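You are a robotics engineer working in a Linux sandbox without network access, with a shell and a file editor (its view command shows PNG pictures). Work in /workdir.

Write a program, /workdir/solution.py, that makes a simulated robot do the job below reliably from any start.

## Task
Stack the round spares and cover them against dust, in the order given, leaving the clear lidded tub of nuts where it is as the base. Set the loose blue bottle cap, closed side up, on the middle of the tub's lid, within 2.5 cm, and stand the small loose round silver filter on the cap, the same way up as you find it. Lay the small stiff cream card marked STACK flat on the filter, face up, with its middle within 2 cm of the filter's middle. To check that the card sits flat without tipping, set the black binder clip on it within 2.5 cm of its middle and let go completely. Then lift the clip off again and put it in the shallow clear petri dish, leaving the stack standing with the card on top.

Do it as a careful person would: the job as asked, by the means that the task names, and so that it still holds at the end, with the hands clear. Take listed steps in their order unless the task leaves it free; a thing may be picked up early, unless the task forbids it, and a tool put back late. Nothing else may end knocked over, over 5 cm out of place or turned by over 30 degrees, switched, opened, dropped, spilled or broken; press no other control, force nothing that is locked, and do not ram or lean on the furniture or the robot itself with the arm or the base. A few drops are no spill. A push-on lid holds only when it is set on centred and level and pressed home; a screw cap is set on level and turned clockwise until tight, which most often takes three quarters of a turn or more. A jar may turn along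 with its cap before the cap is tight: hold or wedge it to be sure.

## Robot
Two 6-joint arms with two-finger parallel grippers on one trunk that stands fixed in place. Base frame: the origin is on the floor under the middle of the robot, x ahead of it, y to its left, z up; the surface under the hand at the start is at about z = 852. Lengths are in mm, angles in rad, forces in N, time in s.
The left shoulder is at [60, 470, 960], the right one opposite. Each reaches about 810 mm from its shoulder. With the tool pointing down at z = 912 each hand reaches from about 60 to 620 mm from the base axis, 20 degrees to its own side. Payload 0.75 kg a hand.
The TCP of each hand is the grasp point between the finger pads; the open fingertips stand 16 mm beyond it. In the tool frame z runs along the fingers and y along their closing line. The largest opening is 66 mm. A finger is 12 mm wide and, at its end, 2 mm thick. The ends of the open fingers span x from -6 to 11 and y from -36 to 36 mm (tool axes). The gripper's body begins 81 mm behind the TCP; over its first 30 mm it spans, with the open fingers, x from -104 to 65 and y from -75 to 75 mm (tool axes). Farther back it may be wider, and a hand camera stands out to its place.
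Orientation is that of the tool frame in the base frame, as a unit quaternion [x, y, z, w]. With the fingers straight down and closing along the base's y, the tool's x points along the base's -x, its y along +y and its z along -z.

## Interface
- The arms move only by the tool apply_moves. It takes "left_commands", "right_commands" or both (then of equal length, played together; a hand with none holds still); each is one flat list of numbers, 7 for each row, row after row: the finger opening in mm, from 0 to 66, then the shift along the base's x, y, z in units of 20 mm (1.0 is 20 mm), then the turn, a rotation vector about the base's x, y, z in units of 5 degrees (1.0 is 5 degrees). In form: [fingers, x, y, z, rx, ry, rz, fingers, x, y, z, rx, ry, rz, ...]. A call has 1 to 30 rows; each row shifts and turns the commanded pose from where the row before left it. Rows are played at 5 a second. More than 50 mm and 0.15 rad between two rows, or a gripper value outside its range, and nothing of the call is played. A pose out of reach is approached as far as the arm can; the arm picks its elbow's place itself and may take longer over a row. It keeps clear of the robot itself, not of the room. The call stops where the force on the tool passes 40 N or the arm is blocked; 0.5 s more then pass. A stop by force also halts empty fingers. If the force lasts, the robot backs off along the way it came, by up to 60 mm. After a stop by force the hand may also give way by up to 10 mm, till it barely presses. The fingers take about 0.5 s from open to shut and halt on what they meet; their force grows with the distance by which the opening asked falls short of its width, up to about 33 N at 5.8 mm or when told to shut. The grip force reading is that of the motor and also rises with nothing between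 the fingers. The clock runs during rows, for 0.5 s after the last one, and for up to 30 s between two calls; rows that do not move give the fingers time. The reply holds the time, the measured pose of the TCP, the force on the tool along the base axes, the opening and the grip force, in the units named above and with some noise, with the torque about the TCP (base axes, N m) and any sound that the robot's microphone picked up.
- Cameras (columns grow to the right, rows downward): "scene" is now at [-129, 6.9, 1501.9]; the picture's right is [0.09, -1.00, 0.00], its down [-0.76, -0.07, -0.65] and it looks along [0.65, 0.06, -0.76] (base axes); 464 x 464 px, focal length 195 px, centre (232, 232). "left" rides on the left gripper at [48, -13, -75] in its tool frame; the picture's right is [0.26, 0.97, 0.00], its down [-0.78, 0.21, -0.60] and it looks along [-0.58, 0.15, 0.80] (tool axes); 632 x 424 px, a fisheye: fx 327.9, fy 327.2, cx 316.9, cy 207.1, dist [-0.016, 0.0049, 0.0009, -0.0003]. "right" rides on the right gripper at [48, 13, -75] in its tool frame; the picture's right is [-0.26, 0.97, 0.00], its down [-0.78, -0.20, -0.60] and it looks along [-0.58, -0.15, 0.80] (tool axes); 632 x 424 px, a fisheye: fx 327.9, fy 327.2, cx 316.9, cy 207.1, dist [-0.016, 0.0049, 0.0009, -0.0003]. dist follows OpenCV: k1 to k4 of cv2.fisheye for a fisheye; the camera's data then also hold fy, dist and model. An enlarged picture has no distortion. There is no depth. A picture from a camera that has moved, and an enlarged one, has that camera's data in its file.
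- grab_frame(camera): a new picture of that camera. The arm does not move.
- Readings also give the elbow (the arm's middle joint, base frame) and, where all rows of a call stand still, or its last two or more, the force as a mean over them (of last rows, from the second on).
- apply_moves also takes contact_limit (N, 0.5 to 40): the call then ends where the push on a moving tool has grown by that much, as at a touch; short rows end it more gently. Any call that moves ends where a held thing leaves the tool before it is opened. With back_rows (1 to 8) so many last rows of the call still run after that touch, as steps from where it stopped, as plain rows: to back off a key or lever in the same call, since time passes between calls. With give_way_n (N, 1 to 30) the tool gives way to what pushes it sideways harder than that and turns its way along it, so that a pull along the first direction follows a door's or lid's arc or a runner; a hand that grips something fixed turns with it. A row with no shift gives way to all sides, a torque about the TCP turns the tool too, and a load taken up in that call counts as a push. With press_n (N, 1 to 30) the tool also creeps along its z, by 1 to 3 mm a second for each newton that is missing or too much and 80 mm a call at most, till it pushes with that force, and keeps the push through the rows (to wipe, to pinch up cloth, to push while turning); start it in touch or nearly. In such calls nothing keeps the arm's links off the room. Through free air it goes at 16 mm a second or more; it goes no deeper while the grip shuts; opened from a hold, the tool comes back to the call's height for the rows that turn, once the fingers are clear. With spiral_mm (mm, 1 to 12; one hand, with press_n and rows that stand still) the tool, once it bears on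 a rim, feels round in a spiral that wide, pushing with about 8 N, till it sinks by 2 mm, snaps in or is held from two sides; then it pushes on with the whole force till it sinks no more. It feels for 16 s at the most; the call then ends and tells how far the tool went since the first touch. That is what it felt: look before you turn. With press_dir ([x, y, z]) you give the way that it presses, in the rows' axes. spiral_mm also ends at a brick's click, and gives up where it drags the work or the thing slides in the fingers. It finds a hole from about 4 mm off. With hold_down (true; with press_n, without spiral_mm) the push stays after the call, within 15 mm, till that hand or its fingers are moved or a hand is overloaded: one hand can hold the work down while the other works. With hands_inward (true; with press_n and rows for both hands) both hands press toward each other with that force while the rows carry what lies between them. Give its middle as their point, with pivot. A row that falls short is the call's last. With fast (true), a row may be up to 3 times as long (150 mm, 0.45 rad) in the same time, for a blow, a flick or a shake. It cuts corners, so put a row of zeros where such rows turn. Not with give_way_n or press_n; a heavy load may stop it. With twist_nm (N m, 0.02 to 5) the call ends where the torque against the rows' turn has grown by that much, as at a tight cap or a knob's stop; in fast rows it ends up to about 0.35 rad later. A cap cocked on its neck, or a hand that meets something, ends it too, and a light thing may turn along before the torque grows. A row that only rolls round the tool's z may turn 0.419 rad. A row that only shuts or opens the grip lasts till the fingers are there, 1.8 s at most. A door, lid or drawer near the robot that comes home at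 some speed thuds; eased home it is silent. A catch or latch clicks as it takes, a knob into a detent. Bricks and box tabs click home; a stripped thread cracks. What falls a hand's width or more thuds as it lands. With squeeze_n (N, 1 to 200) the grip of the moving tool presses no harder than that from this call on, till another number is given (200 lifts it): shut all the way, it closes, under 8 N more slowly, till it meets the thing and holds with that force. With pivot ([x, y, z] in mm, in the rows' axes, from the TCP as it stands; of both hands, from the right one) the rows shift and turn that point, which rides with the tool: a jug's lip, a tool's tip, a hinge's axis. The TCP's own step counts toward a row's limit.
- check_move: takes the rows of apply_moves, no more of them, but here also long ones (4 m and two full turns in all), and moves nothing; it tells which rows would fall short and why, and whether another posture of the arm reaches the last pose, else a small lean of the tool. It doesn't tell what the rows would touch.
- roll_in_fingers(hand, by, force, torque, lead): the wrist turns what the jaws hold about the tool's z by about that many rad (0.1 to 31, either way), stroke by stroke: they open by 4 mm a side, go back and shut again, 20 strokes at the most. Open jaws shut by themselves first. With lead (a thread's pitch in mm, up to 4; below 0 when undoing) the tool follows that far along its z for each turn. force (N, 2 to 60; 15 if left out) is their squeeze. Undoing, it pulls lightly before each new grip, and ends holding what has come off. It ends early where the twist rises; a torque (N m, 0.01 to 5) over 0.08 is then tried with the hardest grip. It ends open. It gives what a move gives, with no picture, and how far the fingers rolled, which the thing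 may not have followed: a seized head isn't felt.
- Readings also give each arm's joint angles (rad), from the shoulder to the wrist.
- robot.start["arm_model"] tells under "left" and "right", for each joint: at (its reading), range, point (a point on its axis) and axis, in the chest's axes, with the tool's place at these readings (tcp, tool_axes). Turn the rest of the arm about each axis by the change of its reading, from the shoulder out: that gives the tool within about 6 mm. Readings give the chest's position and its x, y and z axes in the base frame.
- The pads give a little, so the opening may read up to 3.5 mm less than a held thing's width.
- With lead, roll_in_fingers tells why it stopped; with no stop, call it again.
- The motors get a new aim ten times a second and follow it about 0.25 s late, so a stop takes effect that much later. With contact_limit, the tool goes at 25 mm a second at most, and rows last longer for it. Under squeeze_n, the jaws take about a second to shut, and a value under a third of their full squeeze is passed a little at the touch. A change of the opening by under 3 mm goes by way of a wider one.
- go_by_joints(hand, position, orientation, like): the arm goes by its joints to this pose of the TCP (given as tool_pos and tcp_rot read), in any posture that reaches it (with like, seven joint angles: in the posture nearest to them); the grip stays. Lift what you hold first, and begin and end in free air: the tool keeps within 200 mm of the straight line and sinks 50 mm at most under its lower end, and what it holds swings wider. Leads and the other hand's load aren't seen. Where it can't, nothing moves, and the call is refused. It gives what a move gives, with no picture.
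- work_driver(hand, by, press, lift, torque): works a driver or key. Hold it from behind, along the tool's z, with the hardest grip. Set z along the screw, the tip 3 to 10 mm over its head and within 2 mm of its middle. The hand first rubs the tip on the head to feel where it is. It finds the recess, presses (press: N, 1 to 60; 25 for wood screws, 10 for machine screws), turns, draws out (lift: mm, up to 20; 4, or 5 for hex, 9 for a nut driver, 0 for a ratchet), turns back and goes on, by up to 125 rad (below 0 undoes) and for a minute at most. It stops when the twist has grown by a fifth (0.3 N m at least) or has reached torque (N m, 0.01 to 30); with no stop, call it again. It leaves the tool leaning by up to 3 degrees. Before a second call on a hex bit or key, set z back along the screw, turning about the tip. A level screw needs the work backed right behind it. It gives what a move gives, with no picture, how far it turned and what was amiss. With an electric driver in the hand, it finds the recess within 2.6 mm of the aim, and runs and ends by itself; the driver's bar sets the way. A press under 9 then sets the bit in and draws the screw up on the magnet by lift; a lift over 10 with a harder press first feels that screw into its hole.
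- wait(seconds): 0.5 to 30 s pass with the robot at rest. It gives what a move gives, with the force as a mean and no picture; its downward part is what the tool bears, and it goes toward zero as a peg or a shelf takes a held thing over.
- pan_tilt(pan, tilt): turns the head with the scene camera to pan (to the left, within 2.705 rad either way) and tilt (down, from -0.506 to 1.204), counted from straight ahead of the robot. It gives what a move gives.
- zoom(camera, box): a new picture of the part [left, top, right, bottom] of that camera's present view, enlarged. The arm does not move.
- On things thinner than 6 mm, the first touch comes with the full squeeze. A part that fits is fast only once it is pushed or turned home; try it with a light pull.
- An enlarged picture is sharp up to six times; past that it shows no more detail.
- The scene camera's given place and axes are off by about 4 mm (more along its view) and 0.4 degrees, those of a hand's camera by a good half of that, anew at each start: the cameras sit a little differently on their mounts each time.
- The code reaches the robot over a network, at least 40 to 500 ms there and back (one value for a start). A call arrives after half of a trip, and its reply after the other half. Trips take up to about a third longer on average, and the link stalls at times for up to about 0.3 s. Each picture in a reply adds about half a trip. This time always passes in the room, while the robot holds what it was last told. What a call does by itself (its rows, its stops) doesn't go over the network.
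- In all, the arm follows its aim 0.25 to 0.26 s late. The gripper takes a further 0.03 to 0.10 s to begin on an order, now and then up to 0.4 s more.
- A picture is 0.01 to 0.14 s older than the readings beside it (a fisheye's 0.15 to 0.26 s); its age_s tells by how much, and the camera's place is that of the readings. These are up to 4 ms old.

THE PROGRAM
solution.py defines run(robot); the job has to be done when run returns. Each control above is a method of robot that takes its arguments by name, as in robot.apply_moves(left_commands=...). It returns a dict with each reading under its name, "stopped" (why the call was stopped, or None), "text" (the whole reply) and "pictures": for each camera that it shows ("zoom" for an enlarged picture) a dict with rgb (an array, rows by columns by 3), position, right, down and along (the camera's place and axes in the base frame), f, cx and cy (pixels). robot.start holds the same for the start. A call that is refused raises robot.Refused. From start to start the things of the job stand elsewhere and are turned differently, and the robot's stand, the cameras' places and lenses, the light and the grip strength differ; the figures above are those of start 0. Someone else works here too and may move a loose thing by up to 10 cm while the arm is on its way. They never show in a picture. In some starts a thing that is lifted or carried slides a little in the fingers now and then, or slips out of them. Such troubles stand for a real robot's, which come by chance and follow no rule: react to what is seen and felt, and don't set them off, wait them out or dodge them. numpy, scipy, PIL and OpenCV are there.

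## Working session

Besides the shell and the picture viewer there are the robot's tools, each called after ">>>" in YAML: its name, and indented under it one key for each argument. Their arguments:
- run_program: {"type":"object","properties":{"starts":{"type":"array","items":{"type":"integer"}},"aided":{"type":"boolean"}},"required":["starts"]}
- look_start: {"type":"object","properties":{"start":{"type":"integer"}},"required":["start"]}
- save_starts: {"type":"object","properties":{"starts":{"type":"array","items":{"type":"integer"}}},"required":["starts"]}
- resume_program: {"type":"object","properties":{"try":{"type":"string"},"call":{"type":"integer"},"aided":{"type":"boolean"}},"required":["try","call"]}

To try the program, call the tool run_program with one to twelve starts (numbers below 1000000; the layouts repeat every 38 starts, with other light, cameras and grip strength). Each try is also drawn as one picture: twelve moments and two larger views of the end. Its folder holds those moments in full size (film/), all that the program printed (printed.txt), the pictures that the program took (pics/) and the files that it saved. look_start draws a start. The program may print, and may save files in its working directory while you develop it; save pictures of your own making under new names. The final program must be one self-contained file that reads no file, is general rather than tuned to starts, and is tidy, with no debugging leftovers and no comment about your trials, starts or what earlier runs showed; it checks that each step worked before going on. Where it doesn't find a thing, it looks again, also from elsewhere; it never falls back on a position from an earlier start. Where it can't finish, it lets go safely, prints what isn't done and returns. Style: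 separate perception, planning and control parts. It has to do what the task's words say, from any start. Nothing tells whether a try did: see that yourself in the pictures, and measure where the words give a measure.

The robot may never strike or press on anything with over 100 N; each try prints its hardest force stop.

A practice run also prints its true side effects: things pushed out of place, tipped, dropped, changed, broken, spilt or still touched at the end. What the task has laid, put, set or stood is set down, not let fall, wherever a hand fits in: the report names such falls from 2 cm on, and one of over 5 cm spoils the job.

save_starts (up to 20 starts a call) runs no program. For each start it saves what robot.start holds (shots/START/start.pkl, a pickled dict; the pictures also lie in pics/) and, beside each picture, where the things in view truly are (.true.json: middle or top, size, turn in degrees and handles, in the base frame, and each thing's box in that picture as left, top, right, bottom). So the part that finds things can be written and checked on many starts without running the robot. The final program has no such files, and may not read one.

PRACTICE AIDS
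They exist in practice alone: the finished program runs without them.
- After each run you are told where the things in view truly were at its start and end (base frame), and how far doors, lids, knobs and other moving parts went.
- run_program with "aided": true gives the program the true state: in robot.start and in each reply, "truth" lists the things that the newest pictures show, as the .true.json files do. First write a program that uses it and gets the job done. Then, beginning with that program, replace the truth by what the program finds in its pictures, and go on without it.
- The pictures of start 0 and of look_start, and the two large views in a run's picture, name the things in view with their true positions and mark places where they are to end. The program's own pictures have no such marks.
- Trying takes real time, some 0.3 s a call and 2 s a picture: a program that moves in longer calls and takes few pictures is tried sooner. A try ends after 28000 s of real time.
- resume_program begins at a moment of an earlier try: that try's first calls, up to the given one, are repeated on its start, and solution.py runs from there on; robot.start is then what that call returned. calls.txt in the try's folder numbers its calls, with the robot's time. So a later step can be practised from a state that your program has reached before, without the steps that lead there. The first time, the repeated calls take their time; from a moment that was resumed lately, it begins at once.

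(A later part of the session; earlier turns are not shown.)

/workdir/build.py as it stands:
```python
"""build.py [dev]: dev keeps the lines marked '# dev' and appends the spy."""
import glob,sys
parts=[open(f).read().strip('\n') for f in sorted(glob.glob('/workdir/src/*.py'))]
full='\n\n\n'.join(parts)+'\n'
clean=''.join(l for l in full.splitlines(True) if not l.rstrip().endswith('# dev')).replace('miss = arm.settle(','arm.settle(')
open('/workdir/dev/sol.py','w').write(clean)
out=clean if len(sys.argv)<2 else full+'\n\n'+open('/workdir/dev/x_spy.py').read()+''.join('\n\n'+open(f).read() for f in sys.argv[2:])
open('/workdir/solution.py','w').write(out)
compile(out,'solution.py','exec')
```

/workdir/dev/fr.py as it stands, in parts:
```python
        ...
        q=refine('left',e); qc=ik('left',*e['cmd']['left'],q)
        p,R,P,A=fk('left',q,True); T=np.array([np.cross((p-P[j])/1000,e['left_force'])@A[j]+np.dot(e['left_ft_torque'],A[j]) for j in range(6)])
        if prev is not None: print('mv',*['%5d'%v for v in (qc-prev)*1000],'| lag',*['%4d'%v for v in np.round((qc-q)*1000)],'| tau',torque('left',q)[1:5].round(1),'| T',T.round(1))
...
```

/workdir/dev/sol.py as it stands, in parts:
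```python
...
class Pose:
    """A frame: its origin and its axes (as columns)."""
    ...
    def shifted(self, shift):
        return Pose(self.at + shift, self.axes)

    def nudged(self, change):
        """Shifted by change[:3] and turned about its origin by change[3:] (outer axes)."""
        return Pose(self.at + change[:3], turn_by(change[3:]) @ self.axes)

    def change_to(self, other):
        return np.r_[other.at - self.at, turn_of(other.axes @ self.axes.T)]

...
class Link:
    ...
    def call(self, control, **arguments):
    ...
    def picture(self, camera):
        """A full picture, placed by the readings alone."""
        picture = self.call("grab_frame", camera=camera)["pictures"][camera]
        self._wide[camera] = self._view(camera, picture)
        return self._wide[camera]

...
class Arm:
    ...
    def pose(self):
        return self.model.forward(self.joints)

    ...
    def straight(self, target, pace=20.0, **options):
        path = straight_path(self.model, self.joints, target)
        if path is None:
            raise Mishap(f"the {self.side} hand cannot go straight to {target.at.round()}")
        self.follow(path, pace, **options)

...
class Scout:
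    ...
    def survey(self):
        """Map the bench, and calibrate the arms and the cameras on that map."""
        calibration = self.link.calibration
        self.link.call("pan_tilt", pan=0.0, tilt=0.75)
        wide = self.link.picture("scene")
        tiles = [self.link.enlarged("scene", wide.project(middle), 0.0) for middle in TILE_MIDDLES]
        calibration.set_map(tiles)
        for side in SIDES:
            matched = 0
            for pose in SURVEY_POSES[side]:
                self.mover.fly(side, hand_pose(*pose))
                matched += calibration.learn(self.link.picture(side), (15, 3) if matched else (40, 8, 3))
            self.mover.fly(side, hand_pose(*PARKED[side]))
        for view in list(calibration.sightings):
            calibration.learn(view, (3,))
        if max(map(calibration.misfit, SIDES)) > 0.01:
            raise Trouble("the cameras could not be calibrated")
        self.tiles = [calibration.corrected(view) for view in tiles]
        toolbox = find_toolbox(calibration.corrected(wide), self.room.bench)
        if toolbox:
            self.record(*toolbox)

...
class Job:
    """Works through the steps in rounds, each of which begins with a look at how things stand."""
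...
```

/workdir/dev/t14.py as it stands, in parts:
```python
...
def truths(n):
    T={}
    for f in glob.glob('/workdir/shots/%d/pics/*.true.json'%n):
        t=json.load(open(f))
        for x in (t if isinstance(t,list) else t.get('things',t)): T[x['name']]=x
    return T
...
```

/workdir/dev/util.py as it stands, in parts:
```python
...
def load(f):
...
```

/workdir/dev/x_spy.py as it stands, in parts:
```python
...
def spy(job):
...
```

```bash
cd /workdir && cat runs/025_start55/calls.txt; cut -c1-200 runs/025_start55/log.txt | head -5; echo; cut -c1-200 runs/025_start56/log.txt | head -22; echo; cut -c1-200 runs/025_start57/log.txt | head -14; echo; cut -c1-200 runs/025_start52/log.txt | sed -n 28,70p
```

```text
1 1.4 s apply_moves
2 2.9 s apply_moves
3 7.0 s apply_moves
4 10.7 s apply_moves
[2 t3 v-1] force left [-4.8, -5.8, -7.6] q3 1.52
[2 t3 v-1] TROUBLE Traceback (most recent call last):
  File "solution.py", line 2142, in run
    job.work()
    ~~~~~~~~^^

[44 t68 v-1] misfit [np.float64(0.0013), np.float64(0.0012)] 13
[44 t68 v-1] search tub scene [(0.62, [548.0, 68.0, 852.0]), (0.47, [548.0, 68.0, 852.0]), (0.21, [537.0, 68.0, 852.0])]
[44 t68 v-1] search cap scene [(0.83, [595.0, 195.0, 852.0]), (0.28, [568.0, 187.0, 852.0]), (0.21, [388.0, -257.0, 852.0])]
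[44 t68 v-1] search filter scene [(0.79, [434.0, 276.0, 852.0]), (0.28, [697.0, -65.0, 852.0]), (0.26, [599.0, -64.0, 852.0])]
[44 t68 v-1] search dish scene [(0.55, [314.0, 34.0, 852.0]), (0.25, [304.0, 34.0, 852.0]), (0.25, [221.0, -83.0, 852.0])]
[44 t68 v-1] search card scene [(0.48, [575.0, -80.0, 918.0]), (0.46, [608.0, -106.0, 918.0]), (0.43, [575.0, -80.0, 918.0])]
[50 t85 v-1] search card right [(0.41, [574.0, -128.0, 918.0]), (0.36, [600.0, -103.0, 918.0]), (0.35, [600.0, -103.0, 918.0])]
[56 t93 v-1] search card left [(0.15, [251.0, 74.0, 918.0]), (0.13, [268.0, 60.0, 918.0]), (0.12, [268.0, 60.0, 918.0])]
[62 t100 v-1] search card right [(0.09, [241.0, -48.0, 918.0]), (0.08, [224.0, -67.0, 918.0])]
[68 t108 v-1] search card left [(0.2, [587.0, 58.0, 918.0]), (0.16, [574.0, 68.0, 918.0]), (0.14, [548.0, 85.0, 918.0])]
[74 t115 v-1] search card right [(0.44, [627.0, -196.0, 918.0]), (0.35, [508.0, -329.0, 918.0]), (0.33, [585.0, -196.0, 918.0])]
[80 t121 v-1] search card left []
[80 t121 v-1] TROUBLE Traceback (most recent call last):
  File "solution.py", line 2142, in run
    job.work()
    ~~~~~~~~^^
  File "solution.py", line 1997, in work
    self.scout.locate(shape)
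    ~~~~~~~~~~~~~~~~~^^^^^^^
  File "solution.py", line 1740, in locate
    self.find(shape)
    ~~~~~~~~~^^^^^^^

[41 t69 v-1] misfit [np.float64(0.0011), np.float64(0.0011)] 13
[41 t69 v-1] search tub scene [(0.26, [666.0, 128.0, 852.0]), (0.17, [374.0, -186.0, 852.0]), (0.16, [608.0, 427.0, 852.0])]
[47 t85 v-1] search tub right [(0.1, [510.0, -100.0, 852.0])]
[53 t93 v-1] search tub left []
[59 t101 v-1] search tub right [(0.15, [376.0, -210.0, 852.0]), (0.11, [389.0, -205.0, 852.0])]
[60 t105 v-1] force left [-21.6, 11.8, -13.2] q3 0.77
[65 t110 v-1] search tub left [(0.06, [619.0, 186.0, 852.0])]
[71 t119 v-1] search tub right [(0.14, [466.0, -321.0, 852.0]), (0.13, [466.0, -334.0, 852.0]), (0.12, [586.0, -220.0, 852.0])]
[77 t126 v-1] search tub left []
[77 t126 v-1] TROUBLE Traceback (most recent call last):
  File "solution.py", line 2142, in run
    job.work()
    ~~~~~~~~^^
  File "solution.py", line 1997, in work

[70 t131 v12] DONE cap tub
[70 t131 v12] TRUE done ('cap', ([587.0, 134.0, 987.0], -76.0, 0, [974.0, 1000.0])) ('tub', ([586.0, 135.0, 973.0], 146.0, 0, [971.0, 974.0]))
[71 t131 v13] scene filter 0.79 [0.06 0.06 0.  ] 0.00
[72 t131 v14] scene cap 0.83 [-0.01 -0.08  0.  ] 0.00
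[72 t131 v14] plan filter 1.28
[75 t140 v15] close filter 0.78 [-0.14  1.16  0.71] 0.00
[78 t146 v15] settle 0.47
[79 t146 v16] close filter 0.65 [ 0.09 -0.02 -0.21] 0.00
[80 t151 v16] eased [-0.08 -1.3   0.53]
[81 t153 v16] width 35.60
[84 t159 v17] TRUE lifted ('filter', ([316.0, 266.0, 911.0], 43.0, 5, [898.0, 924.0])) ('cap', ([587.0, 134.0, 987.0], -76.0, 0, [974.0, 1000.0]))
[85 t159 v18] held filter 0.60 [0.48 0.58 0.9 ] [ 1.29 -1.13 -0.89] 35.60
[85 t159 v18] place filter 0.86
[86 t162 v18] force left [9.1, -9.4, -1.5] q3 2.21
[86 t162 v18] MISHAP the left hand has lost what it held
[87 t162 v19] TRUE mishap ('filter', ([323.0, 156.0, 866.0], -25.0, 163, [848.0, 884.0])) ('cap', ([587.0, 134.0, 987.0], -76.0, 0, [974.0, 1000.0]))
[89 t167 v19] search filter scene [(0.42, [323.0, 157.0, 852.0]), (0.19, [312.0, 156.0, 852.0]), (0.15, [336.0, 164.0, 852.0])]
[98 t167 v19] search filter scene [(0.42, [322.0, 157.0, 852.0]), (0.38, [767.0, 489.0, 852.0]), (0.32, [326.0, -190.0, 852.0])]
[104 t178 v19] search filter left [(0.48, [322.0, 157.0, 852.0])]
[105 t178 v20] scene cap 0.83 [-0.   -0.01  0.  ] 0.00
[105 t178 v20] plan filter 1.96
[108 t188 v21] close filter 0.15 [0.03 1.03 0.74] 0.00
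[109 t188 v22] scene filter 0.32 [0.2  0.31 0.  ] 0.00
[109 t188 v22] MISHAP the filter is not where it was
[110 t188 v23] TRUE mishap ('filter', ([323.0, 156.0, 866.0], -25.0, 163, [848.0, 884.0])) ('cap', ([587.0, 134.0, 987.0], -76.0, 0, [974.0, 1000.0]))
[112 t195 v24] scene filter 0.30 [0.17 0.32 0.  ] 0.00
[113 t195 v25] scene dish 0.13 [-1.05 -6.55  0.  ] 0.00
[114 t195 v25] search dish scene [(0.49, [346.0, 104.0, 852.0]), (0.28, [336.0, 102.0, 852.0]), (0.22, [357.0, 106.0, 852.0])]
[115 t195 v25] search filter scene [(0.3, [323.0, 157.0, 852.0]), (0.19, [311.0, 156.0, 852.0]), (0.17, [323.0, 171.0, 852.0])]
[124 t195 v25] search filter scene [(0.39, [767.0, 488.0, 852.0]), (0.31, [326.0, -190.0, 852.0]), (0.31, [756.0, 488.0, 852.0])]
[130 t206 v25] search filter left [(0.33, [322.0, 157.0, 852.0]), (0.11, [327.0, 167.0, 852.0])]
[136 t213 v25] search filter left []
[142 t221 v25] search filter right [(0.19, [336.0, -178.0, 852.0]), (0.19, [479.0, -235.0, 852.0]), (0.12, [420.0, -148.0, 852.0])]
[148 t230 v25] search filter right [(0.16, [652.0, -15.0, 852.0]), (0.12, [545.0, -10.0, 852.0]), (0.12, [582.0, -15.0, 852.0])]
[154 t239 v25] search filter left [(0.18, [535.0, 133.0, 974.0]), (0.15, [597.0, 43.0, 852.0]), (0.15, [596.0, -5.0, 852.0])]
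[160 t248 v25] search filter right [(0.15, [542.0, -188.0, 852.0]), (0.14, [650.0, -108.0, 852.0]), (0.13, [651.0, -123.0, 852.0])]
[160 t248 v25] TROUBLE Traceback (most recent call last):
  File "solution.py", line 2142, in run
    job.work()
    ~~~~~~~~^^
  File "solution.py", line 2002, in work
    self._round(STEPS[self.done])
    ~~~~~~~~~~~^^^^^^^^^^^^^^^^^^
```

View /workdir/runs/025_start55/film.png

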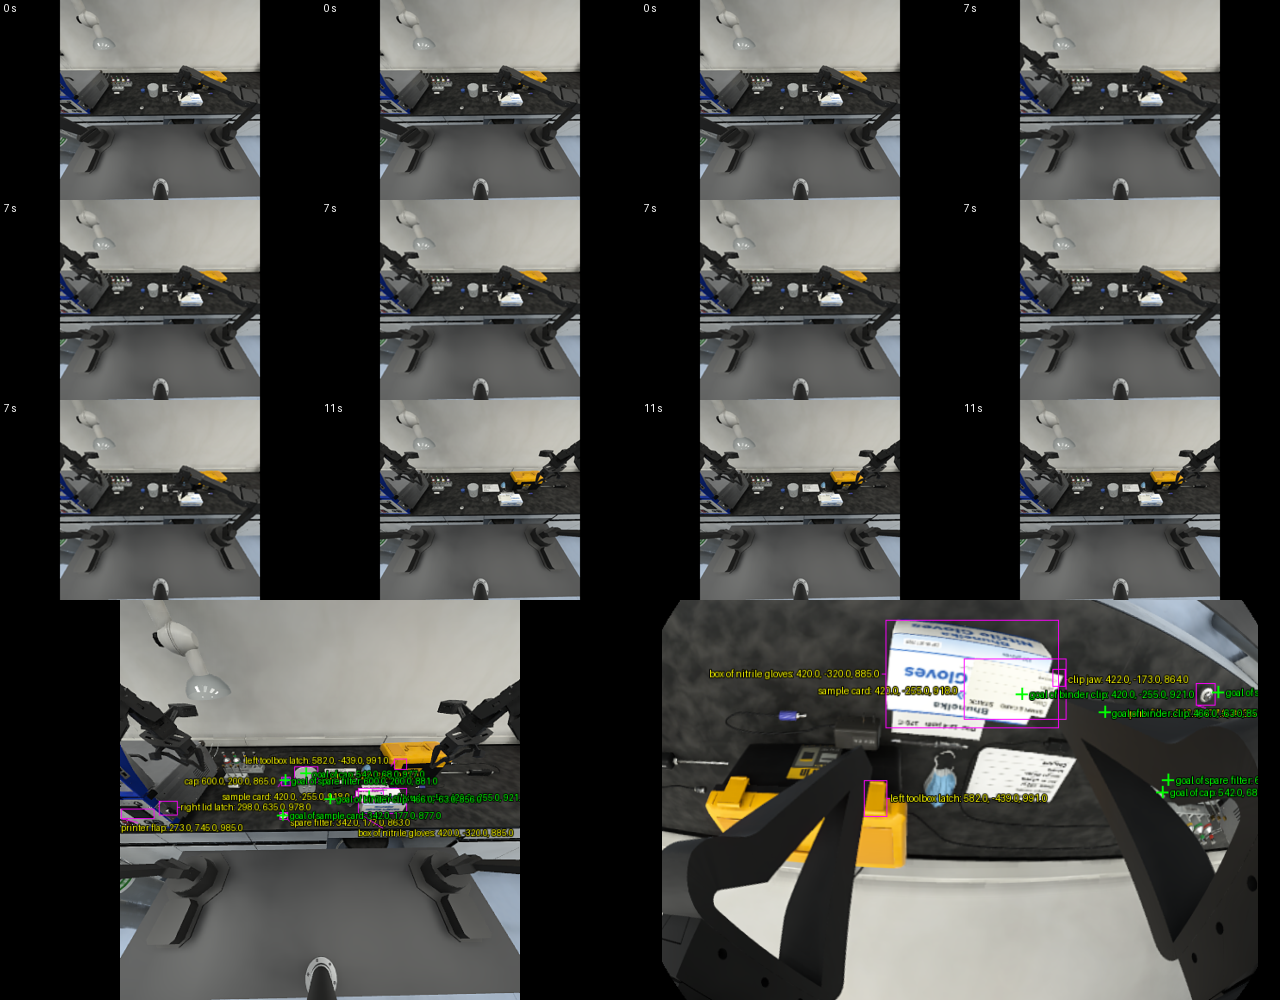

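```bash
cd /workdir && sed -n 198,355p src/30_shapes.py; cat src/40_eyes.py
```

```text
class EdgeImage:
    """The direction and strength of a picture's edges, at the scale that suits one thing."""

    def __init__(self, view, shape, place):
        self.view, self.shape = view, shape
        self.scale = view.focal[0] / norm(place - view.pose.at)
        self.grain = max(0.8, shape.detail * self.scale)
        image = view.rgb.astype(np.float32)
        if shape.tone:
            image = shape.tone(image, self.scale)
        image = blur(image, 0.7 * self.grain)
        across, down = (cv2.Sobel(image, cv2.CV_32F, *order) for order in ((1, 0), (0, 1)))
        tensor = blur(np.dstack([(across ** 2 - down ** 2).sum(-1), 2 * (across * down).sum(-1),
                                 (across ** 2 + down ** 2).sum(-1)]), self.grain)
        self.tensor = tensor / (6.0 * np.median(tensor[..., 2]) + 1.0)
        self.visible = np.ones(image.shape[:2], np.uint8) if view.hidden is None else (~view.hidden).astype(np.uint8)
        self.visible[:2] = self.visible[-2:] = self.visible[:, :2] = self.visible[:, -2:] = 0

    def busyness(self, places):
        """How much detail there is round each place."""
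        detail = blur(self.tensor[..., 2] / (self.tensor[..., 2] + 1.0) * self.visible, 7.0 * self.scale)
        return sample_all(detail, self.view.project(places + self.shape.height / 3 * UP))

    def plainness(self, pose):
        """1, or less if there are dark marks on the thing's plain face: print has edges that suit any shape."""
        if self.shape.plain is None:
            return 1.0
        pixels = self.view.project(pose.outward(self.shape.plain))[None]
        shades = sample(blur(brightness(self.view), 0.8), pixels)[sample(self.visible, pixels) > 0]
        return np.clip(1.3 - np.ptp(np.percentile(shades, (8, 50))), 0.4, 1.0) if len(shades) else 1.0

    def agreement(self, yaws, places):
        """For each yaw and place, how much of the shape's edges the picture bears out."""
        view, shape = self.view, self.shape
        directions = self._directions(0.4 * shape.step)
        block = max(view.focal[0] / self.scale / 30.0, 5.0 * shape.step)
        blocks = np.unique(places // block, axis=0, return_inverse=True)[1].ravel()
        scores = np.zeros((len(yaws), len(places)))
        for members in (blocks == number for number in range(blocks.max() + 1)):
            middle, rise = places[members].mean(0), shape.height / 2 * UP
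            shifts = view.project(places[members] + rise) - view.project(middle + rise)
            for row, yaw in enumerate(yaws):
                _, pixels, normals = self._laid(level_pose(middle, yaw))
                scores[row, members] = self._score(directions, pixels + shifts[:, None], normals)
        return scores

    def support(self, leeway, amounts):
        """The same for each of these poses within a leeway, and the pixels of the shape's edges there."""
        points, _, normals = self._laid(leeway.pose)
        pixels = self.view.project(leeway.points_for(amounts, points))
        return self._score(self._directions(0.6), pixels, normals), pixels

    def trace(self, pose, reach):
        """The thing's points in view, the nearest fitting edge for each, its normal and a weight."""
        points, pixels, normals = self._laid(pose)
        shown = sample(self.visible, pixels[None])[0] > 0
        points, pixels, normals = points[shown], pixels[shown], normals[shown]
        if not shown.any():
            return points, pixels, normals, np.zeros(0)
        steps = np.linspace(-1.0, 1.0, 31)
        reach = max(reach * self.scale, 2.5 * self.grain)
        spots = pixels[:, None] + reach * steps[:, None] * normals[:, None]
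        strength = np.sqrt(np.maximum(self._along(sample(self.tensor, spots), normals[:, None]), 0.0))
        peaks = (strength[:, 1:-1] >= strength[:, :-2]) & (strength[:, 1:-1] >= strength[:, 2:])
        merit = peaks * np.sqrt(strength[:, 1:-1]) * np.exp(-1.5 * steps[1:-1] ** 2)
        best, rows = merit.argmax(1) + 1, np.arange(len(points))
        before, peak, after = (strength[rows, best + k] for k in (-1, 0, 1))
        offsets = reach * (steps[best] + np.clip(peak_offset(before, peak, after), -0.5, 0.5) / 15.0)
        weights = (merit.max(1) > 0) * peak ** 2 / (peak ** 2 + 1.0)
        return points, pixels + offsets[:, None] * normals, normals, weights

    def _directions(self, softness):
        return blur(self.tensor[..., :2] / (self.tensor[..., 2:] + 1.0), max(0.5, softness * self.scale))

    def _score(self, directions, pixels, normals):
        return balanced(shares(self._along(sample(directions, pixels), normals), sample(self.visible, pixels), normals))

    def _laid(self, pose):
        """The points of the edges that face the camera, their pixels, and the edges' normals there."""
        edges = self.shape.edges[self.shape.seen(pose.inward(self.view.pose.at))]
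        pixels = self.view.project(pose.outward(edges[:, :3]))
        along = unit(self.view.project(pose.outward(edges[:, :3] + 0.5 * edges[:, 3:6])) - pixels)
        return edges[:, :3], pixels, along[:, ::-1] * [1.0, -1.0]

    @staticmethod
    def _along(tensor, normals):
        across, down = normals[..., 0], normals[..., 1]
        return tensor[..., 0] * (across ** 2 - down ** 2) + tensor[..., 1] * 2 * across * down


class Fit(NamedTuple):
    pose: Pose
    quality: float  # the share of the shape's edges that the picture bears out


class Leeway:
    """The poses that a thing may have: near `pose`, shifted along and turned about the axes of `pivot`.

    `spread` tells how far each of these six coordinates is likely to be off; 0 fixes it."""

    def __init__(self, pose, spread, pivot=None):
        self.pose, self.pivot = pose, pivot or Pose(pose.at)
        self.steps = np.diag(np.array(spread, float))[np.array(spread) > 0]

    def pose_for(self, amounts):
        change = amounts @ self.steps
        return self.pivot @ Pose(change[:3], turn_by(change[3:])) @ self.pivot.inverse() @ self.pose

    def points_for(self, amounts, points):
        """Where the thing's points are for each row of amounts."""
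        changes, points = amounts @ self.steps, self.pivot.inward(self.pose.outward(points))
        turns = Rotation.from_rotvec(changes[:, 3:]).as_matrix()
        return self.pivot.outward(points @ turns.transpose(0, 2, 1) + changes[:, None, :3])


def refine(image, leeway, reaches, amounts=None):
    """The pose that fits the picture's edges, each looked for within ever smaller reaches."""
    def misses(amounts):
        return ((image.view.project(leeway.pose_for(amounts).outward(points)) - found) * normals).sum(1) / image.grain

    def costs(amounts):
        miss = misses(amounts)
        return np.r_[np.sign(miss) * np.sqrt(weights * np.log1p(miss ** 2)), amounts]

    amounts = np.zeros(len(leeway.steps)) if amounts is None else amounts
    for reach in reaches:
        points, found, normals, weights = image.trace(leeway.pose_for(amounts), reach)
        amounts = least_squares(costs, amounts, method="lm", xtol=1e-4, ftol=1e-4).x
    support = weights * (np.abs(misses(amounts)) < 1.3)
    return Fit(leeway.pose_for(amounts), balanced(shares(support, support >= 0, normals))), norm(amounts)


def best_fit(image, leeway, tries=4):
    """The best pose anywhere within the leeway."""
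    amounts = 2.2 * (2.0 * qmc.Halton(len(leeway.steps), seed=0).random(2000) - 1.0)
    scores, pixels = image.support(leeway, amounts)
    starts = [None]
    for _ in range(tries):
        best = np.argmax(scores - 0.004 * (amounts ** 2).sum(1))
        starts.append(amounts[best])
        scores[norm(pixels - pixels[best]).mean(1) < 1.2 * image.scale] = -1.0
    fits = [refine(image, leeway, (1.5, 0.8, 0.5), start) for start in starts]
    return max(fits, key=lambda pair: pair[0].quality - 0.01 * pair[1] ** 2)[0]


def colour_fits(view, shape, places):
    """At which places the picture's colours would suit the thing."""
    image = np.log(view.rgb.astype(np.float32) + 4.0)
    shade = image.mean(-1)
    bench = np.median(image[np.abs(shade - np.percentile(shade, 25)) < 0.15], axis=0)
    scale = view.focal[0] / np.median(norm(places - view.pose.at))
    image = blur(image - bench, max(1.0, 2.0 * scale))
    middle = places + min(shape.height, shape.edges[:, 2].max()) * UP
    rings = [sample_all(image, view.project(middle[:, None] + radius * spokes(count)))
             for radius, count in ((0.42 * shape.radius, 11), (1.5 * shape.radius + 5.0, 5))]
    return shape.colours(*rings) & view.shows(middle, 0.5 * shape.radius * scale)
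# ======================================================================================
# Perception: looking for the things and measuring them
# ======================================================================================

SEARCH_AREA = ((220.0, 780.0), (-400.0, 520.0))
TILE_MIDDLES = np.array([(x, y, BENCH_Z) for x, ys in ((360, (420, 220, 20, -180, -380)), (610, (420, 180, -60, -300)))
                         for y in ys])
CONVINCING = {TUB: 0.45, CAP: 0.38, FILTER: 0.45, CARD: 0.53, BOX: 0.26, CLIP: 0.38, DISH: 0.34}
PRESENT = 0.32  # the least quality of a fit from close by that bears out a thing's expected place
LID_RIM, TOOLBOX_HEIGHT = 133.0, 185.0


def candidates(view, shape, places, count=4):
    """The likeliest poses, well apart, of a thing that stands at one of these places."""
    image = EdgeImage(view, shape, np.median(places, axis=0))
    if shape is CLIP:
        busyness = image.busyness(places)
        places = places[busyness >= min(0.28, busyness.max())]
    yaws = np.arange(0.0, max(shape.symmetry, 0.01), 1.5 * shape.step / shape.radius)
    scores = image.agreement(yaws, places)
    found = []
    for _ in range(count):
        turn, place = np.unravel_index(scores.argmax(), scores.shape)
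        if scores[turn, place] < 0.05:
            break
        leeway = Leeway(level_pose(places[place], yaws[turn]), shape.standing(1.5 * shape.step))
        fit = refine(image, leeway, (shape.step, 0.5 * shape.step, 0.5))[0]
        found.append(Fit(fit.pose, (0.6 * fit.quality + 0.4 * scores[turn, place]) * image.plainness(fit.pose)))
        scores[np.ix_(np.abs(wrap(yaws - yaws[turn])) < 0.6, norm(places - places[place]) < 12.0)] = 0.0
    return found


class Print:
    """What is printed on a flat thing, as seen from straight above.  It shows also where the edges are faint."""

    def __init__(self, view, shape, pose):
        self.grid = level_grid([(3.0 - half, half - 2.0) for half in shape.half], 0.0, CELL)
        self.words = self._words(self._ink(view, pose.at), view.project(pose.outward(self.grid)))

    def candidates(self, view, shape, places):
        """The pose about these places in which the picture is most like the print."""
        middle = places.mean(0)
        reach = norm(places - middle).max() + shape.radius + 5.0
        grid, ink = level_grid([(-reach, reach)] * 2, 0.0, CELL), self._ink(view, middle)
        fits = []
        for yaw in np.radians(np.arange(0.0, 360.0, 2.5)):
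            frame = level_pose(middle, yaw)
            scores = self._likeness(self._words(ink, view.project(frame.outward(grid))))
            cell = np.unravel_index(scores.argmax(), scores.shape)
            fits.append(Fit(frame @ Pose(grid[cell] - self.grid[0, 0]), scores[cell]))
        return [max(fits, key=lambda fit: fit.quality)]

    def _likeness(self, words):
        """The normalised correlation at each shift, damped where the picture is nearly blank."""
        own = np.sum(self.words ** 2)
        energy = cv2.matchTemplate(words ** 2, np.ones_like(self.words), cv2.TM_CCORR)
        return cv2.matchTemplate(words, self.words, cv2.TM_CCORR) / np.sqrt(own * np.maximum(energy, 0.2 * own))

    @staticmethod
    def _ink(view, place):
        scale = view.focal[0] / norm(place - view.pose.at)
        return blur(cv2.morphologyEx(brightness(view), cv2.MORPH_BLACKHAT, disc(1.5 * scale)), 0.9 * scale)

    @staticmethod
    def _words(ink, pixels):
        """The ink laid flat, without the long lines that any sheet or ledge has."""
        flat = sample(ink, pixels)
        return flat - cv2.blur(flat, (1, 25), borderType=cv2.BORDER_REPLICATE)


def search(shape, views, places, matcher):
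    """The poses at which the thing seems to stand, each place judged in the picture that holds it best."""
    middles = places + shape.height / 2 * UP
    best = np.argmin([np.abs(view.project(middles) - view.size / 2).max(-1) for view in views], axis=0)
    fits = []
    for number, view in enumerate(views):
        chosen = places[(best == number) & view.shows(middles)]
        chosen = chosen[colour_fits(view, shape, chosen)] if len(chosen) else chosen
        fits += matcher(view, shape, chosen) if len(chosen) else []
    return fits


def find_toolbox(view, bench):
    """A block that holds the toolbox, by its yellow lid, and the block's pose; None if none is in view."""
    red, green, blue = view.rgb.astype(float).transpose(2, 0, 1)
    yellow = ((red > 2.0 * blue + 25.0) & (green > 1.5 * blue + 10.0) & (red > green)).astype(np.uint8)
    count, labels, sizes, _ = cv2.connectedComponentsWithStats(cv2.morphologyEx(yellow, cv2.MORPH_OPEN, disc(2)))
    if count < 2 or sizes[1:, cv2.CC_STAT_AREA].max() < 400:
        return None
    lid = view.on_level(np.argwhere(labels == 1 + sizes[1:, cv2.CC_STAT_AREA].argmax())[:, ::-1], bench + LID_RIM)
    low, high = lid.min(0)[:2], lid.max(0)[:2]
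    return (Shape("toolbox", norm(high - low) / 2, TOOLBOX_HEIGHT, half=tuple((high - low) / 2)),
            level_pose(np.r_[(low + high) / 2, bench]))


def is_same(shape, pose, other):
    return norm(pose.at - other.at) < 8.0 and abs(wrap(pose.yaw - other.yaw, shape.symmetry or 0.1)) < 0.3


class Eyes:
    """Takes the pictures and measures things in them."""

    def __init__(self, link):
        self.link = link

    def tile(self, camera, middle, reach=110.0):
        return self.link.close_up(camera, middle + reach * spokes(8))

    def close_up(self, camera, shape, pose):
        return self.link.close_up(camera, pose.outward(shape.bounds(10.0)))

    def measure(self, camera, shape, *leeways):
        """The thing's pose in a new picture; each of the ever wider leeways has to give a clearly better fit."""
        pose = leeways[0].pose
        image = EdgeImage(self.close_up(camera, shape, pose), shape, pose.at)
        fits = [best_fit(image, leeway) for leeway in leeways]
        return max((Fit(fit.pose, fit.quality - 0.05 * rank) for rank, fit in enumerate(fits)),
                   key=lambda fit: fit.quality)
```

>>> save_starts:
  starts: [55,56,57,50,51,52,54,59,61,63,64,65,66,67,68,69,71,73,75,76]

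```text
shots/55: start.pkl, pics/000_scene.true.json, pics/000_right.true.json, pics/000_left.true.json
shots/56: start.pkl, pics/000_scene.true.json, pics/000_right.true.json, pics/000_left.true.json
shots/57: start.pkl, pics/000_scene.true.json, pics/000_right.true.json, pics/000_left.true.json
shots/50: start.pkl, pics/000_scene.true.json, pics/000_right.true.json, pics/000_left.true.json
shots/51: start.pkl, pics/000_scene.true.json, pics/000_right.true.json, pics/000_left.true.json
shots/52: start.pkl, pics/000_scene.true.json, pics/000_right.true.json, pics/000_left.true.json
shots/54: start.pkl, pics/000_scene.true.json, pics/000_right.true.json, pics/000_left.true.json
shots/59: start.pkl, pics/000_scene.true.json, pics/000_right.true.json, pics/000_left.true.json
shots/61: start.pkl, pics/000_scene.true.json, pics/000_right.true.json, pics/000_left.true.json
shots/63: start.pkl, pics/000_scene.true.json, pics/000_right.true.json, pics/000_left.true.json
shots/64: start.pkl, pics/000_scene.true.json, pics/000_right.true.json, pics/000_left.true.json
shots/65: start.pkl, pics/000_scene.true.json, pics/000_right.true.json, pics/000_left.true.json
shots/66: start.pkl, pics/000_scene.true.json, pics/000_right.true.json, pics/000_left.true.json
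shots/67: start.pkl, pics/000_scene.true.json, pics/000_right.true.json, pics/000_left.true.json
shots/68: start.pkl, pics/000_scene.true.json, pics/000_right.true.json, pics/000_left.true.json
shots/69: start.pkl, pics/000_scene.true.json, pics/000_right.true.json, pics/000_left.true.json
shots/71: start.pkl, pics/000_scene.true.json, pics/000_right.true.json, pics/000_left.true.json
shots/73: start.pkl, pics/000_scene.true.json, pics/000_right.true.json, pics/000_left.true.json
shots/75: start.pkl, pics/000_scene.true.json, pics/000_right.true.json, pics/000_left.true.json
shots/76: start.pkl, pics/000_scene.true.json, pics/000_right.true.json, pics/000_left.true.json
```

```bash
cd /workdir/dev && cat > t40.py <<'E'
from t14 import *
for n in sorted(int(d) for d in os.listdir('/workdir/shots')):
    s=pickle.load(open('/workdir/shots/%d/start.pkl'%n,'rb')); T=truths(n)
    cap=T.get('cap',{}).get('centre')
    R=Rotation.from_quat(s['left_tcp_rot']).as_matrix()
    print(n,n%38,'cap',cap and cap[:2],'L',np.round(s['left_tool_pos']),'x',R[:,0].round(2),'R',np.round(s['right_tool_pos']))
E
python3 t40.py | sort -k2,2n
```

```text
0 0 cap [600.0, 250.0] L [ 307.  177. 1128.] x [-1. -0.  0.] R [ 277.  -86. 1098.]
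38 0 cap [600.0, 250.0] L [ 229.  674. 1199.] x [-1.  0. -0.] R [ 284.  -58. 1097.]
76 0 cap [600.0, 250.0] L [ 229.  674. 1196.] x [-1.    0.    0.01] R [ 285.  -55. 1097.]
1 1 cap [600.0, 200.0] L [ 196.  697. 1196.] x [-1.  0. -0.] R [ 273.  -96. 1098.]
2 2 cap [600.0, 250.0] L [ 316.  161. 1098.] x [-1.   -0.    0.01] R [ 281.  -74. 1097.]
3 3 cap [600.0, 200.0] L [ 196.  697. 1198.] x [-1.  0.  0.] R [ 275.  -91. 1097.]
4 4 cap [650.0, 300.0] L [ 213.  690. 1091.] x [-1.    0.    0.02] R [ 287.  -42. 1097.]
5 5 cap [550.0, 250.0] L [ 170.  712. 1198.] x [-1.  0.  0.] R [ 266. -114. 1098.]
6 6 cap [650.0, 200.0] L [ 263.  641. 1196.] x [-1. -0.  0.] R [ 263. -121. 1098.]
7 7 cap [650.0, 200.0] L [ 290.  598. 1227.] x [-0.96  0.27 -0.03] R [ 266. -116. 1099.]
8 8 cap [600.0, 200.0] L [ 253.  652. 1219.] x [-1.  0. -0.] R [ 271. -102. 1098.]
9 9 cap [650.0, 250.0] L [ 254.  654. 1093.] x [-1.    0.    0.02] R [ 264. -118. 1099.]
10 10 cap [550.0, 250.0] L [ 182.  710. 1193.] x [-1.   -0.    0.01] R [ 267. -114. 1098.]
11 11 cap [650.0, 300.0] L [ 333.  254. 1099.] x [-1.    0.    0.01] R [ 286.  -46. 1097.]
12 12 cap [550.0, 200.0] L [ 274.   95. 1098.] x [-1.    0.    0.01] R [ 299. -190. 1145.]
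50 12 cap [550.0, 200.0] L [ 274.   97. 1098.] x [-1.    0.    0.01] R [ 260. -129. 1098.]
13 13 cap [550.0, 250.0] L [ 315.  162. 1098.] x [-1.   -0.    0.01] R [ 282.  -69. 1097.]
51 13 cap [550.0, 250.0] L [ 313.  167. 1098.] x [-1.    0.    0.01] R [ 278.  -84. 1097.]
14 14 cap [550.0, 250.0] L [ 167.  713. 1199.] x [-1.  0. -0.] R [ 268. -110. 1099.]
52 14 cap [550.0, 250.0] L [ 314.  166. 1098.] x [-1.   -0.    0.01] R [ 282.  -66. 1098.]
53 15 cap [600.0, 250.0] L [ 260.  621. 1143.] x [-0.99  0.14 -0.02] R [ 271. -103. 1120.]
16 16 cap [550.0, 250.0] L [ 183.  706. 1196.] x [-1. -0.  0.] R [ 277.  -85. 1097.]
54 16 cap [550.0, 250.0] L [ 314.  164. 1098.] x [-1.    0.    0.01] R [ 271. -103. 1098.]
17 17 cap [600.0, 200.0] L [ 213.  687. 1194.] x [-1.   -0.    0.01] R [ 315. -161. 1098.]
55 17 cap [600.0, 200.0] L [ 212.  686. 1194.] x [-1.   -0.    0.01] R [ 262. -125. 1098.]
18 18 cap [600.0, 200.0] L [ 192.  699. 1201.] x [-1. -0.  0.] R [ 262. -124. 1125.]
56 18 cap [600.0, 200.0] L [ 193.  699. 1201.] x [-1. -0.  0.] R [ 275.  -93. 1098.]
19 19 cap [600.0, 250.0] L [ 303.  184. 1126.] x [-1.    0.    0.01] R [ 274.  -94. 1098.]
57 19 cap [600.0, 250.0] L [ 314.  165. 1099.] x [-1.    0.    0.01] R [ 275.  -91. 1098.]
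20 20 cap [550.0, 250.0] L [ 179.  707. 1193.] x [-1.  0.  0.] R [ 280.  -71. 1098.]
21 21 cap [600.0, 250.0] L [ 262.  625. 1137.] x [-0.98  0.17 -0.05] R [ 272.  -99. 1098.]
59 21 cap [600.0, 250.0] L [ 312.  168. 1099.] x [-1.    0.    0.01] R [ 271. -103. 1125.]
23 23 cap [550.0, 250.0] L [ 307.  177. 1099.] x [-1.    0.    0.01] R [ 273.  -99. 1098.]
61 23 cap [550.0, 250.0] L [ 185.  704. 1198.] x [-1. -0. -0.] R [ 264. -119. 1099.]
25 25 cap [600.0, 250.0] L [ 307.  177. 1124.] x [-1.    0.    0.01] R [ 265. -118. 1098.]
63 25 cap [600.0, 250.0] L [ 255.  624. 1181.] x [-0.99  0.15 -0.04] R [ 276.  -89. 1119.]
26 26 cap [600.0, 250.0] L [ 258.  628. 1123.] x [-0.98  0.19 -0.07] R [ 280.  -76. 1098.]
64 26 cap [600.0, 250.0] L [ 238.  667. 1118.] x [-1.    0.01  0.  ] R [ 273.  -99. 1099.]
27 27 cap [600.0, 250.0] L [ 248.  658. 1128.] x [-1.    0.01 -0.  ] R [ 269. -107. 1099.]
65 27 cap [600.0, 250.0] L [ 263.  626. 1151.] x [-0.98  0.16 -0.06] R [ 276.  -90. 1098.]
28 28 cap [550.0, 250.0] L [ 307.  176. 1123.] x [-1.    0.    0.01] R [ 263. -122. 1098.]
66 28 cap [550.0, 250.0] L [ 178.  708. 1198.] x [-1. -0.  0.] R [ 267. -111. 1098.]
29 29 cap [600.0, 250.0] L [ 255.  651. 1230.] x [-1.  0. -0.] R [ 315. -162. 1124.]
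67 29 cap [600.0, 250.0] L [ 314.  163. 1098.] x [-1.   -0.    0.01] R [ 275.  -93. 1098.]
30 30 cap [600.0, 250.0] L [ 308.  176. 1123.] x [-1.   -0.    0.01] R [ 278.  -86. 1098.]
68 30 cap [600.0, 250.0] L [ 312.  169. 1098.] x [-1.   -0.    0.01] R [ 279.  -80. 1098.]
31 31 cap [600.0, 300.0] L [ 336.  250. 1099.] x [-1.   -0.    0.01] R [ 287.  -41. 1097.]
69 31 cap [600.0, 300.0] L [ 225.  682. 1092.] x [-1.    0.    0.02] R [ 284.  -55. 1098.]
33 33 cap [650.0, 300.0] L [ 232.  676. 1132.] x [-1.    0.    0.02] R [ 282.  -70. 1098.]
71 33 cap [650.0, 300.0] L [ 231.  676. 1091.] x [-1.    0.    0.02] R [ 278.  -84. 1098.]
34 34 cap [600.0, 300.0] L [ 341.  243. 1099.] x [-1. -0.  0.] R [ 282.  -68. 1098.]
35 35 cap [550.0, 200.0] L [ 283.   66. 1097.] x [-1.   -0.    0.01] R [ 302. -186. 1121.]
73 35 cap [550.0, 200.0] L [ 278.   86. 1098.] x [-1. -0.  0.] R [ 298. -193. 1099.]
37 37 cap [550.0, 200.0] L [ 185.  705. 1197.] x [-1. -0. -0.] R [ 275.  -93. 1127.]
75 37 cap [550.0, 200.0] L [ 188.  708. 1190.] x [-1.    0.01  0.01] R [ 274.  -97. 1098.]
```

```bash
cd /workdir && cat > dev/x9.py <<'E'
def run(robot):
    job=Job(robot); spy(job); left=job.mover.arms['left']; r=job.link
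    def say(w): print(w,left.pose.at.round(),r.readings['left_force'],r.readings['left_ft_torque'],r.readings['left_joint angles'],r.readings['left_elbow'],r.readings['stopped'])
    start=left.pose; say('start')
    left.straight(start.shifted([-15.0, 0.0, 0.0])); say('back')
    goal=Pose(np.array([start.at[0] - 15.0, 560.0, min(start.at[2], 1170.0)]), start.axes); a=left.pose
    for k in range(1,7):
        try: left.straight(a.nudged(a.change_to(goal)*k/6),8.0)
        except Mishap as m: pass
        say(k)
        if k in (3,6): r.picture('left')
    r.call('pan_tilt',pan=0.9,tilt=0.6); r.picture('scene')
E
python3 build.py dev dev/x9.py
```

```text
(no output)
```

>>> run_program:
  starts: [55]
  aided: true

```text
start 55: the program ran to its end; ended at 15 s after 11 calls; force stops 1, the hardest at 40 N; side effects: none; picture: runs/027_start55/film.png
truly, at the start (base frame, mm): cap middle [600.0, 200.0, 865.0], turned -90.0 degrees; tub lid middle [542.0, 68.0, 973.0], turned 81.0 degrees; spare filter middle [342.0, 177.0, 863.0], turned -79.0 degrees; sample card middle [420.0, -255.0, 918.0], turned -90.0 degrees; binder clip middle [423.0, -174.0, 858.0], turned 42.0 degrees; weighing dish top [466.0, -63.0, 856.0], turned -97.0 degrees; read key middle [293.0, 755.0, 1128.0], slid to -0.0 (shut 0.0, open 2.0); span key middle [294.0, 792.0, 1128.0], slid to -0.0 (shut 0.0, open 2.0); pump button middle [274.0, 697.0, 1042.0], slid to -0.0 (shut 0.0, open 2.0); printer flap middle [273.0, 745.0, 985.0], turned to 0.0 degrees (shut 0.0, open 80.0); analyser lid middle [330.0, 882.0, 1181.0], turned to 183.5 degrees (shut 0.0, open 184.0); right lid latch middle [298.0, 635.0, 978.0], turned to 90.0 degrees (shut 0.0, open 90.0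); clip jaw middle [422.0, -173.0, 864.0], turned to -0.0 degrees (shut 0.0, open 35.0); power button middle [275.0, 763.0, 914.0], slid to -0.0 (shut 0.0, open 2.0); petri dish middle [466.0, -63.0, 859.0], turned -97.0 degrees; box of nitrile gloves middle [420.0, -320.0, 885.0], turned -90.0 degrees
truly, at the end (base frame, mm): cap middle [600.0, 200.0, 865.0], turned -90.0 degrees; tub lid middle [542.0, 68.0, 973.0], turned 81.0 degrees; spare filter middle [342.0, 177.0, 863.0], turned -79.0 degrees; sample card middle [420.0, -255.0, 918.0], turned -90.0 degrees; binder clip middle [423.0, -174.0, 858.0], turned 42.0 degrees; weighing dish top [466.0, -63.0, 856.0], turned -97.0 degrees; read key middle [293.0, 755.0, 1128.0], slid to -0.0 (shut 0.0, open 2.0); right lid latch middle [298.0, 635.0, 978.0], turned to 90.0 degrees (shut 0.0, open 90.0); printer flap middle [273.0, 745.0, 985.0], turned to -0.0 degrees (shut 0.0, open 80.0); print button middle [275.0, 792.0, 1042.0], slid to -0.0 (shut 0.0, open 2.0); clip jaw middle [422.0, -173.0, 864.0], turned to -0.0 degrees (shut 0.0, open 35.0); petri dish middle [466.0, -63.0, 859.0], turned -97.0 degrees; box of nitrile gloves middle [420.0, -320.0, 885.0], turned -90.0 degrees; power button middle [275.0, 763.0, 914.0], slid to -0.0 (shut 0.0, open 2.0); analyser lid middle [330.0, 882.0, 1181.0], turned to 183.5 degrees (shut 0.0, open 184.0); mains connector middle [554.0, -111.0, 860.0], turned 0.0 degrees
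truly, parts that move: read key slides from 0 (shut) to 2 (open) mm: -0 at the start, -0 to -0 on the way, -0 at the end; span key slides from 0 (shut) to 2 (open) mm: -0 at the start, -0 to -0 on the way, -0 at the end; pump button slides from 0 (shut) to 2 (open) mm: -0 at the start, -0 to -0 on the way, -0 at the end; printer flap turns from 0 (shut) to 80 (open) degrees: 0 at the start, 0 to 0 on the way, -0 at the end; analyser lid turns from 0 (shut) to 184 (open) degrees: 183.5 at the start, 183.5 to 183.5 on the way, 183.5 at the end; right lid latch turns from 0 (shut) to 90 (open) degrees: 90 at the start, 90 to 90 on the way, 90 at the end; clip jaw turns from 0 (shut) to 35 (open) degrees: -0 at the start, -0 to -0 on the way, -0 at the end; power button slides from 0 (shut) to 2 (open) mm: -0 at the start, -0 to -0 on the way, -0 at the end
start [ 212.  686. 1194.] [-0.3, 0.3, 0.0] [-0.01, 0.02, 0.0] [-0.955, -0.211, 0.0, 1.342, -0.003, 2.023, -0.955] [56.8, 466.1, 1266.1] None
back [ 199.  686. 1193.] [7.9, 9.6, 11.8] [-0.05, -0.05, 0.01] [-0.998, -0.237, 0.0, 1.37, -0.003, 2.023, -1.002] [52.9, 460.0, 1266.0] None
1 [ 198.  667. 1192.] [5.1, 13.8, 19.7] [-0.64, -0.53, 0.48] [-0.96, -0.3, 0.0, 1.433, -0.002, 2.005, -0.925] [41.9, 443.9, 1264.2] None
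2 [ 196.  649. 1191.] [-3.7, -7.3, -11.6] [0.28, -0.2, -0.01] [-0.925, -0.36, 0.0, 1.487, 0.003, 1.993, -0.864] [30.2, 429.9, 1262.0] stopped in row 5 (left hand): the force on the tool passed its limit at 40 N (the readings are from after the stop); the commanded pose is now the measured one
3 [ 197.  623. 1183.] [2.2, 4.4, 5.8] [0.24, -0.28, 0.01] [-0.836, -0.412, 0.0, 1.559, -0.005, 2.009, -0.822] [16.1, 420.8, 1258.8] None
4 [ 199.  604. 1176.] [6.1, 6.4, 9.2] [-0.03, 0.21, 0.07] [-0.766, -0.452, 0.0, 1.613, -0.002, 2.005, -0.768] [4.0, 416.0, 1255.9] None
5 [ 198.  580. 1174.] [6.1, 6.8, 8.5] [0.14, -0.03, -0.01] [-0.675, -0.508, 0.0, 1.658, 0.002, 2.007, -0.674] [-13.0, 410.9, 1250.9] None
6 [ 196.  560. 1170.] [4.4, 5.7, 3.6] [0.23, -0.21, 0.0] [-0.583, -0.555, 0.0, 1.703, 0.002, 2.009, -0.581] [-29.8, 410.9, 1246.1] None
```

```bash
cd /workdir && ls runs/027_start55/pics runs/027_start55/film; python3 - <<'E'
import cv2,glob,numpy as np
fs=['shots/55/pics/000_left.png']+sorted(glob.glob('runs/027_start55/pics/*_left.png'))[-2:]+sorted(glob.glob('runs/027_start55/pics/*_scene.png'))[-1:]
print(fs)
ims=[cv2.imread(f) for f in fs]
ims=[(255*(cv2.resize(i,(632,424) if i.shape[1]==632 else (632,632))/255.)**0.6).astype(np.uint8) for i in ims]
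ims[3]=ims[3][:424]
cv2.imwrite('view/a.png',np.vstack([np.hstack(ims[:2]),np.hstack(ims[2:])]))
E
```

```text
runs/027_start55/film:
00_0s.png
01_0s.png
02_7s.png
03_7s.png
04_7s.png
05_13s.png
06_13s.png
07_15s.png
08_15s.png
09_15s.png
10_15s.png
11_15s.png

runs/027_start55/pics:
000_left.json
000_left.png
000_right.json
000_right.png
000_scene.json
000_scene.png
006_left.json
006_left.png
011_left.json
011_left.png
013_scene.json
013_scene.png
['shots/55/pics/000_left.png', 'runs/027_start55/pics/006_left.png', 'runs/027_start55/pics/011_left.png', 'runs/027_start55/pics/013_scene.png']
```

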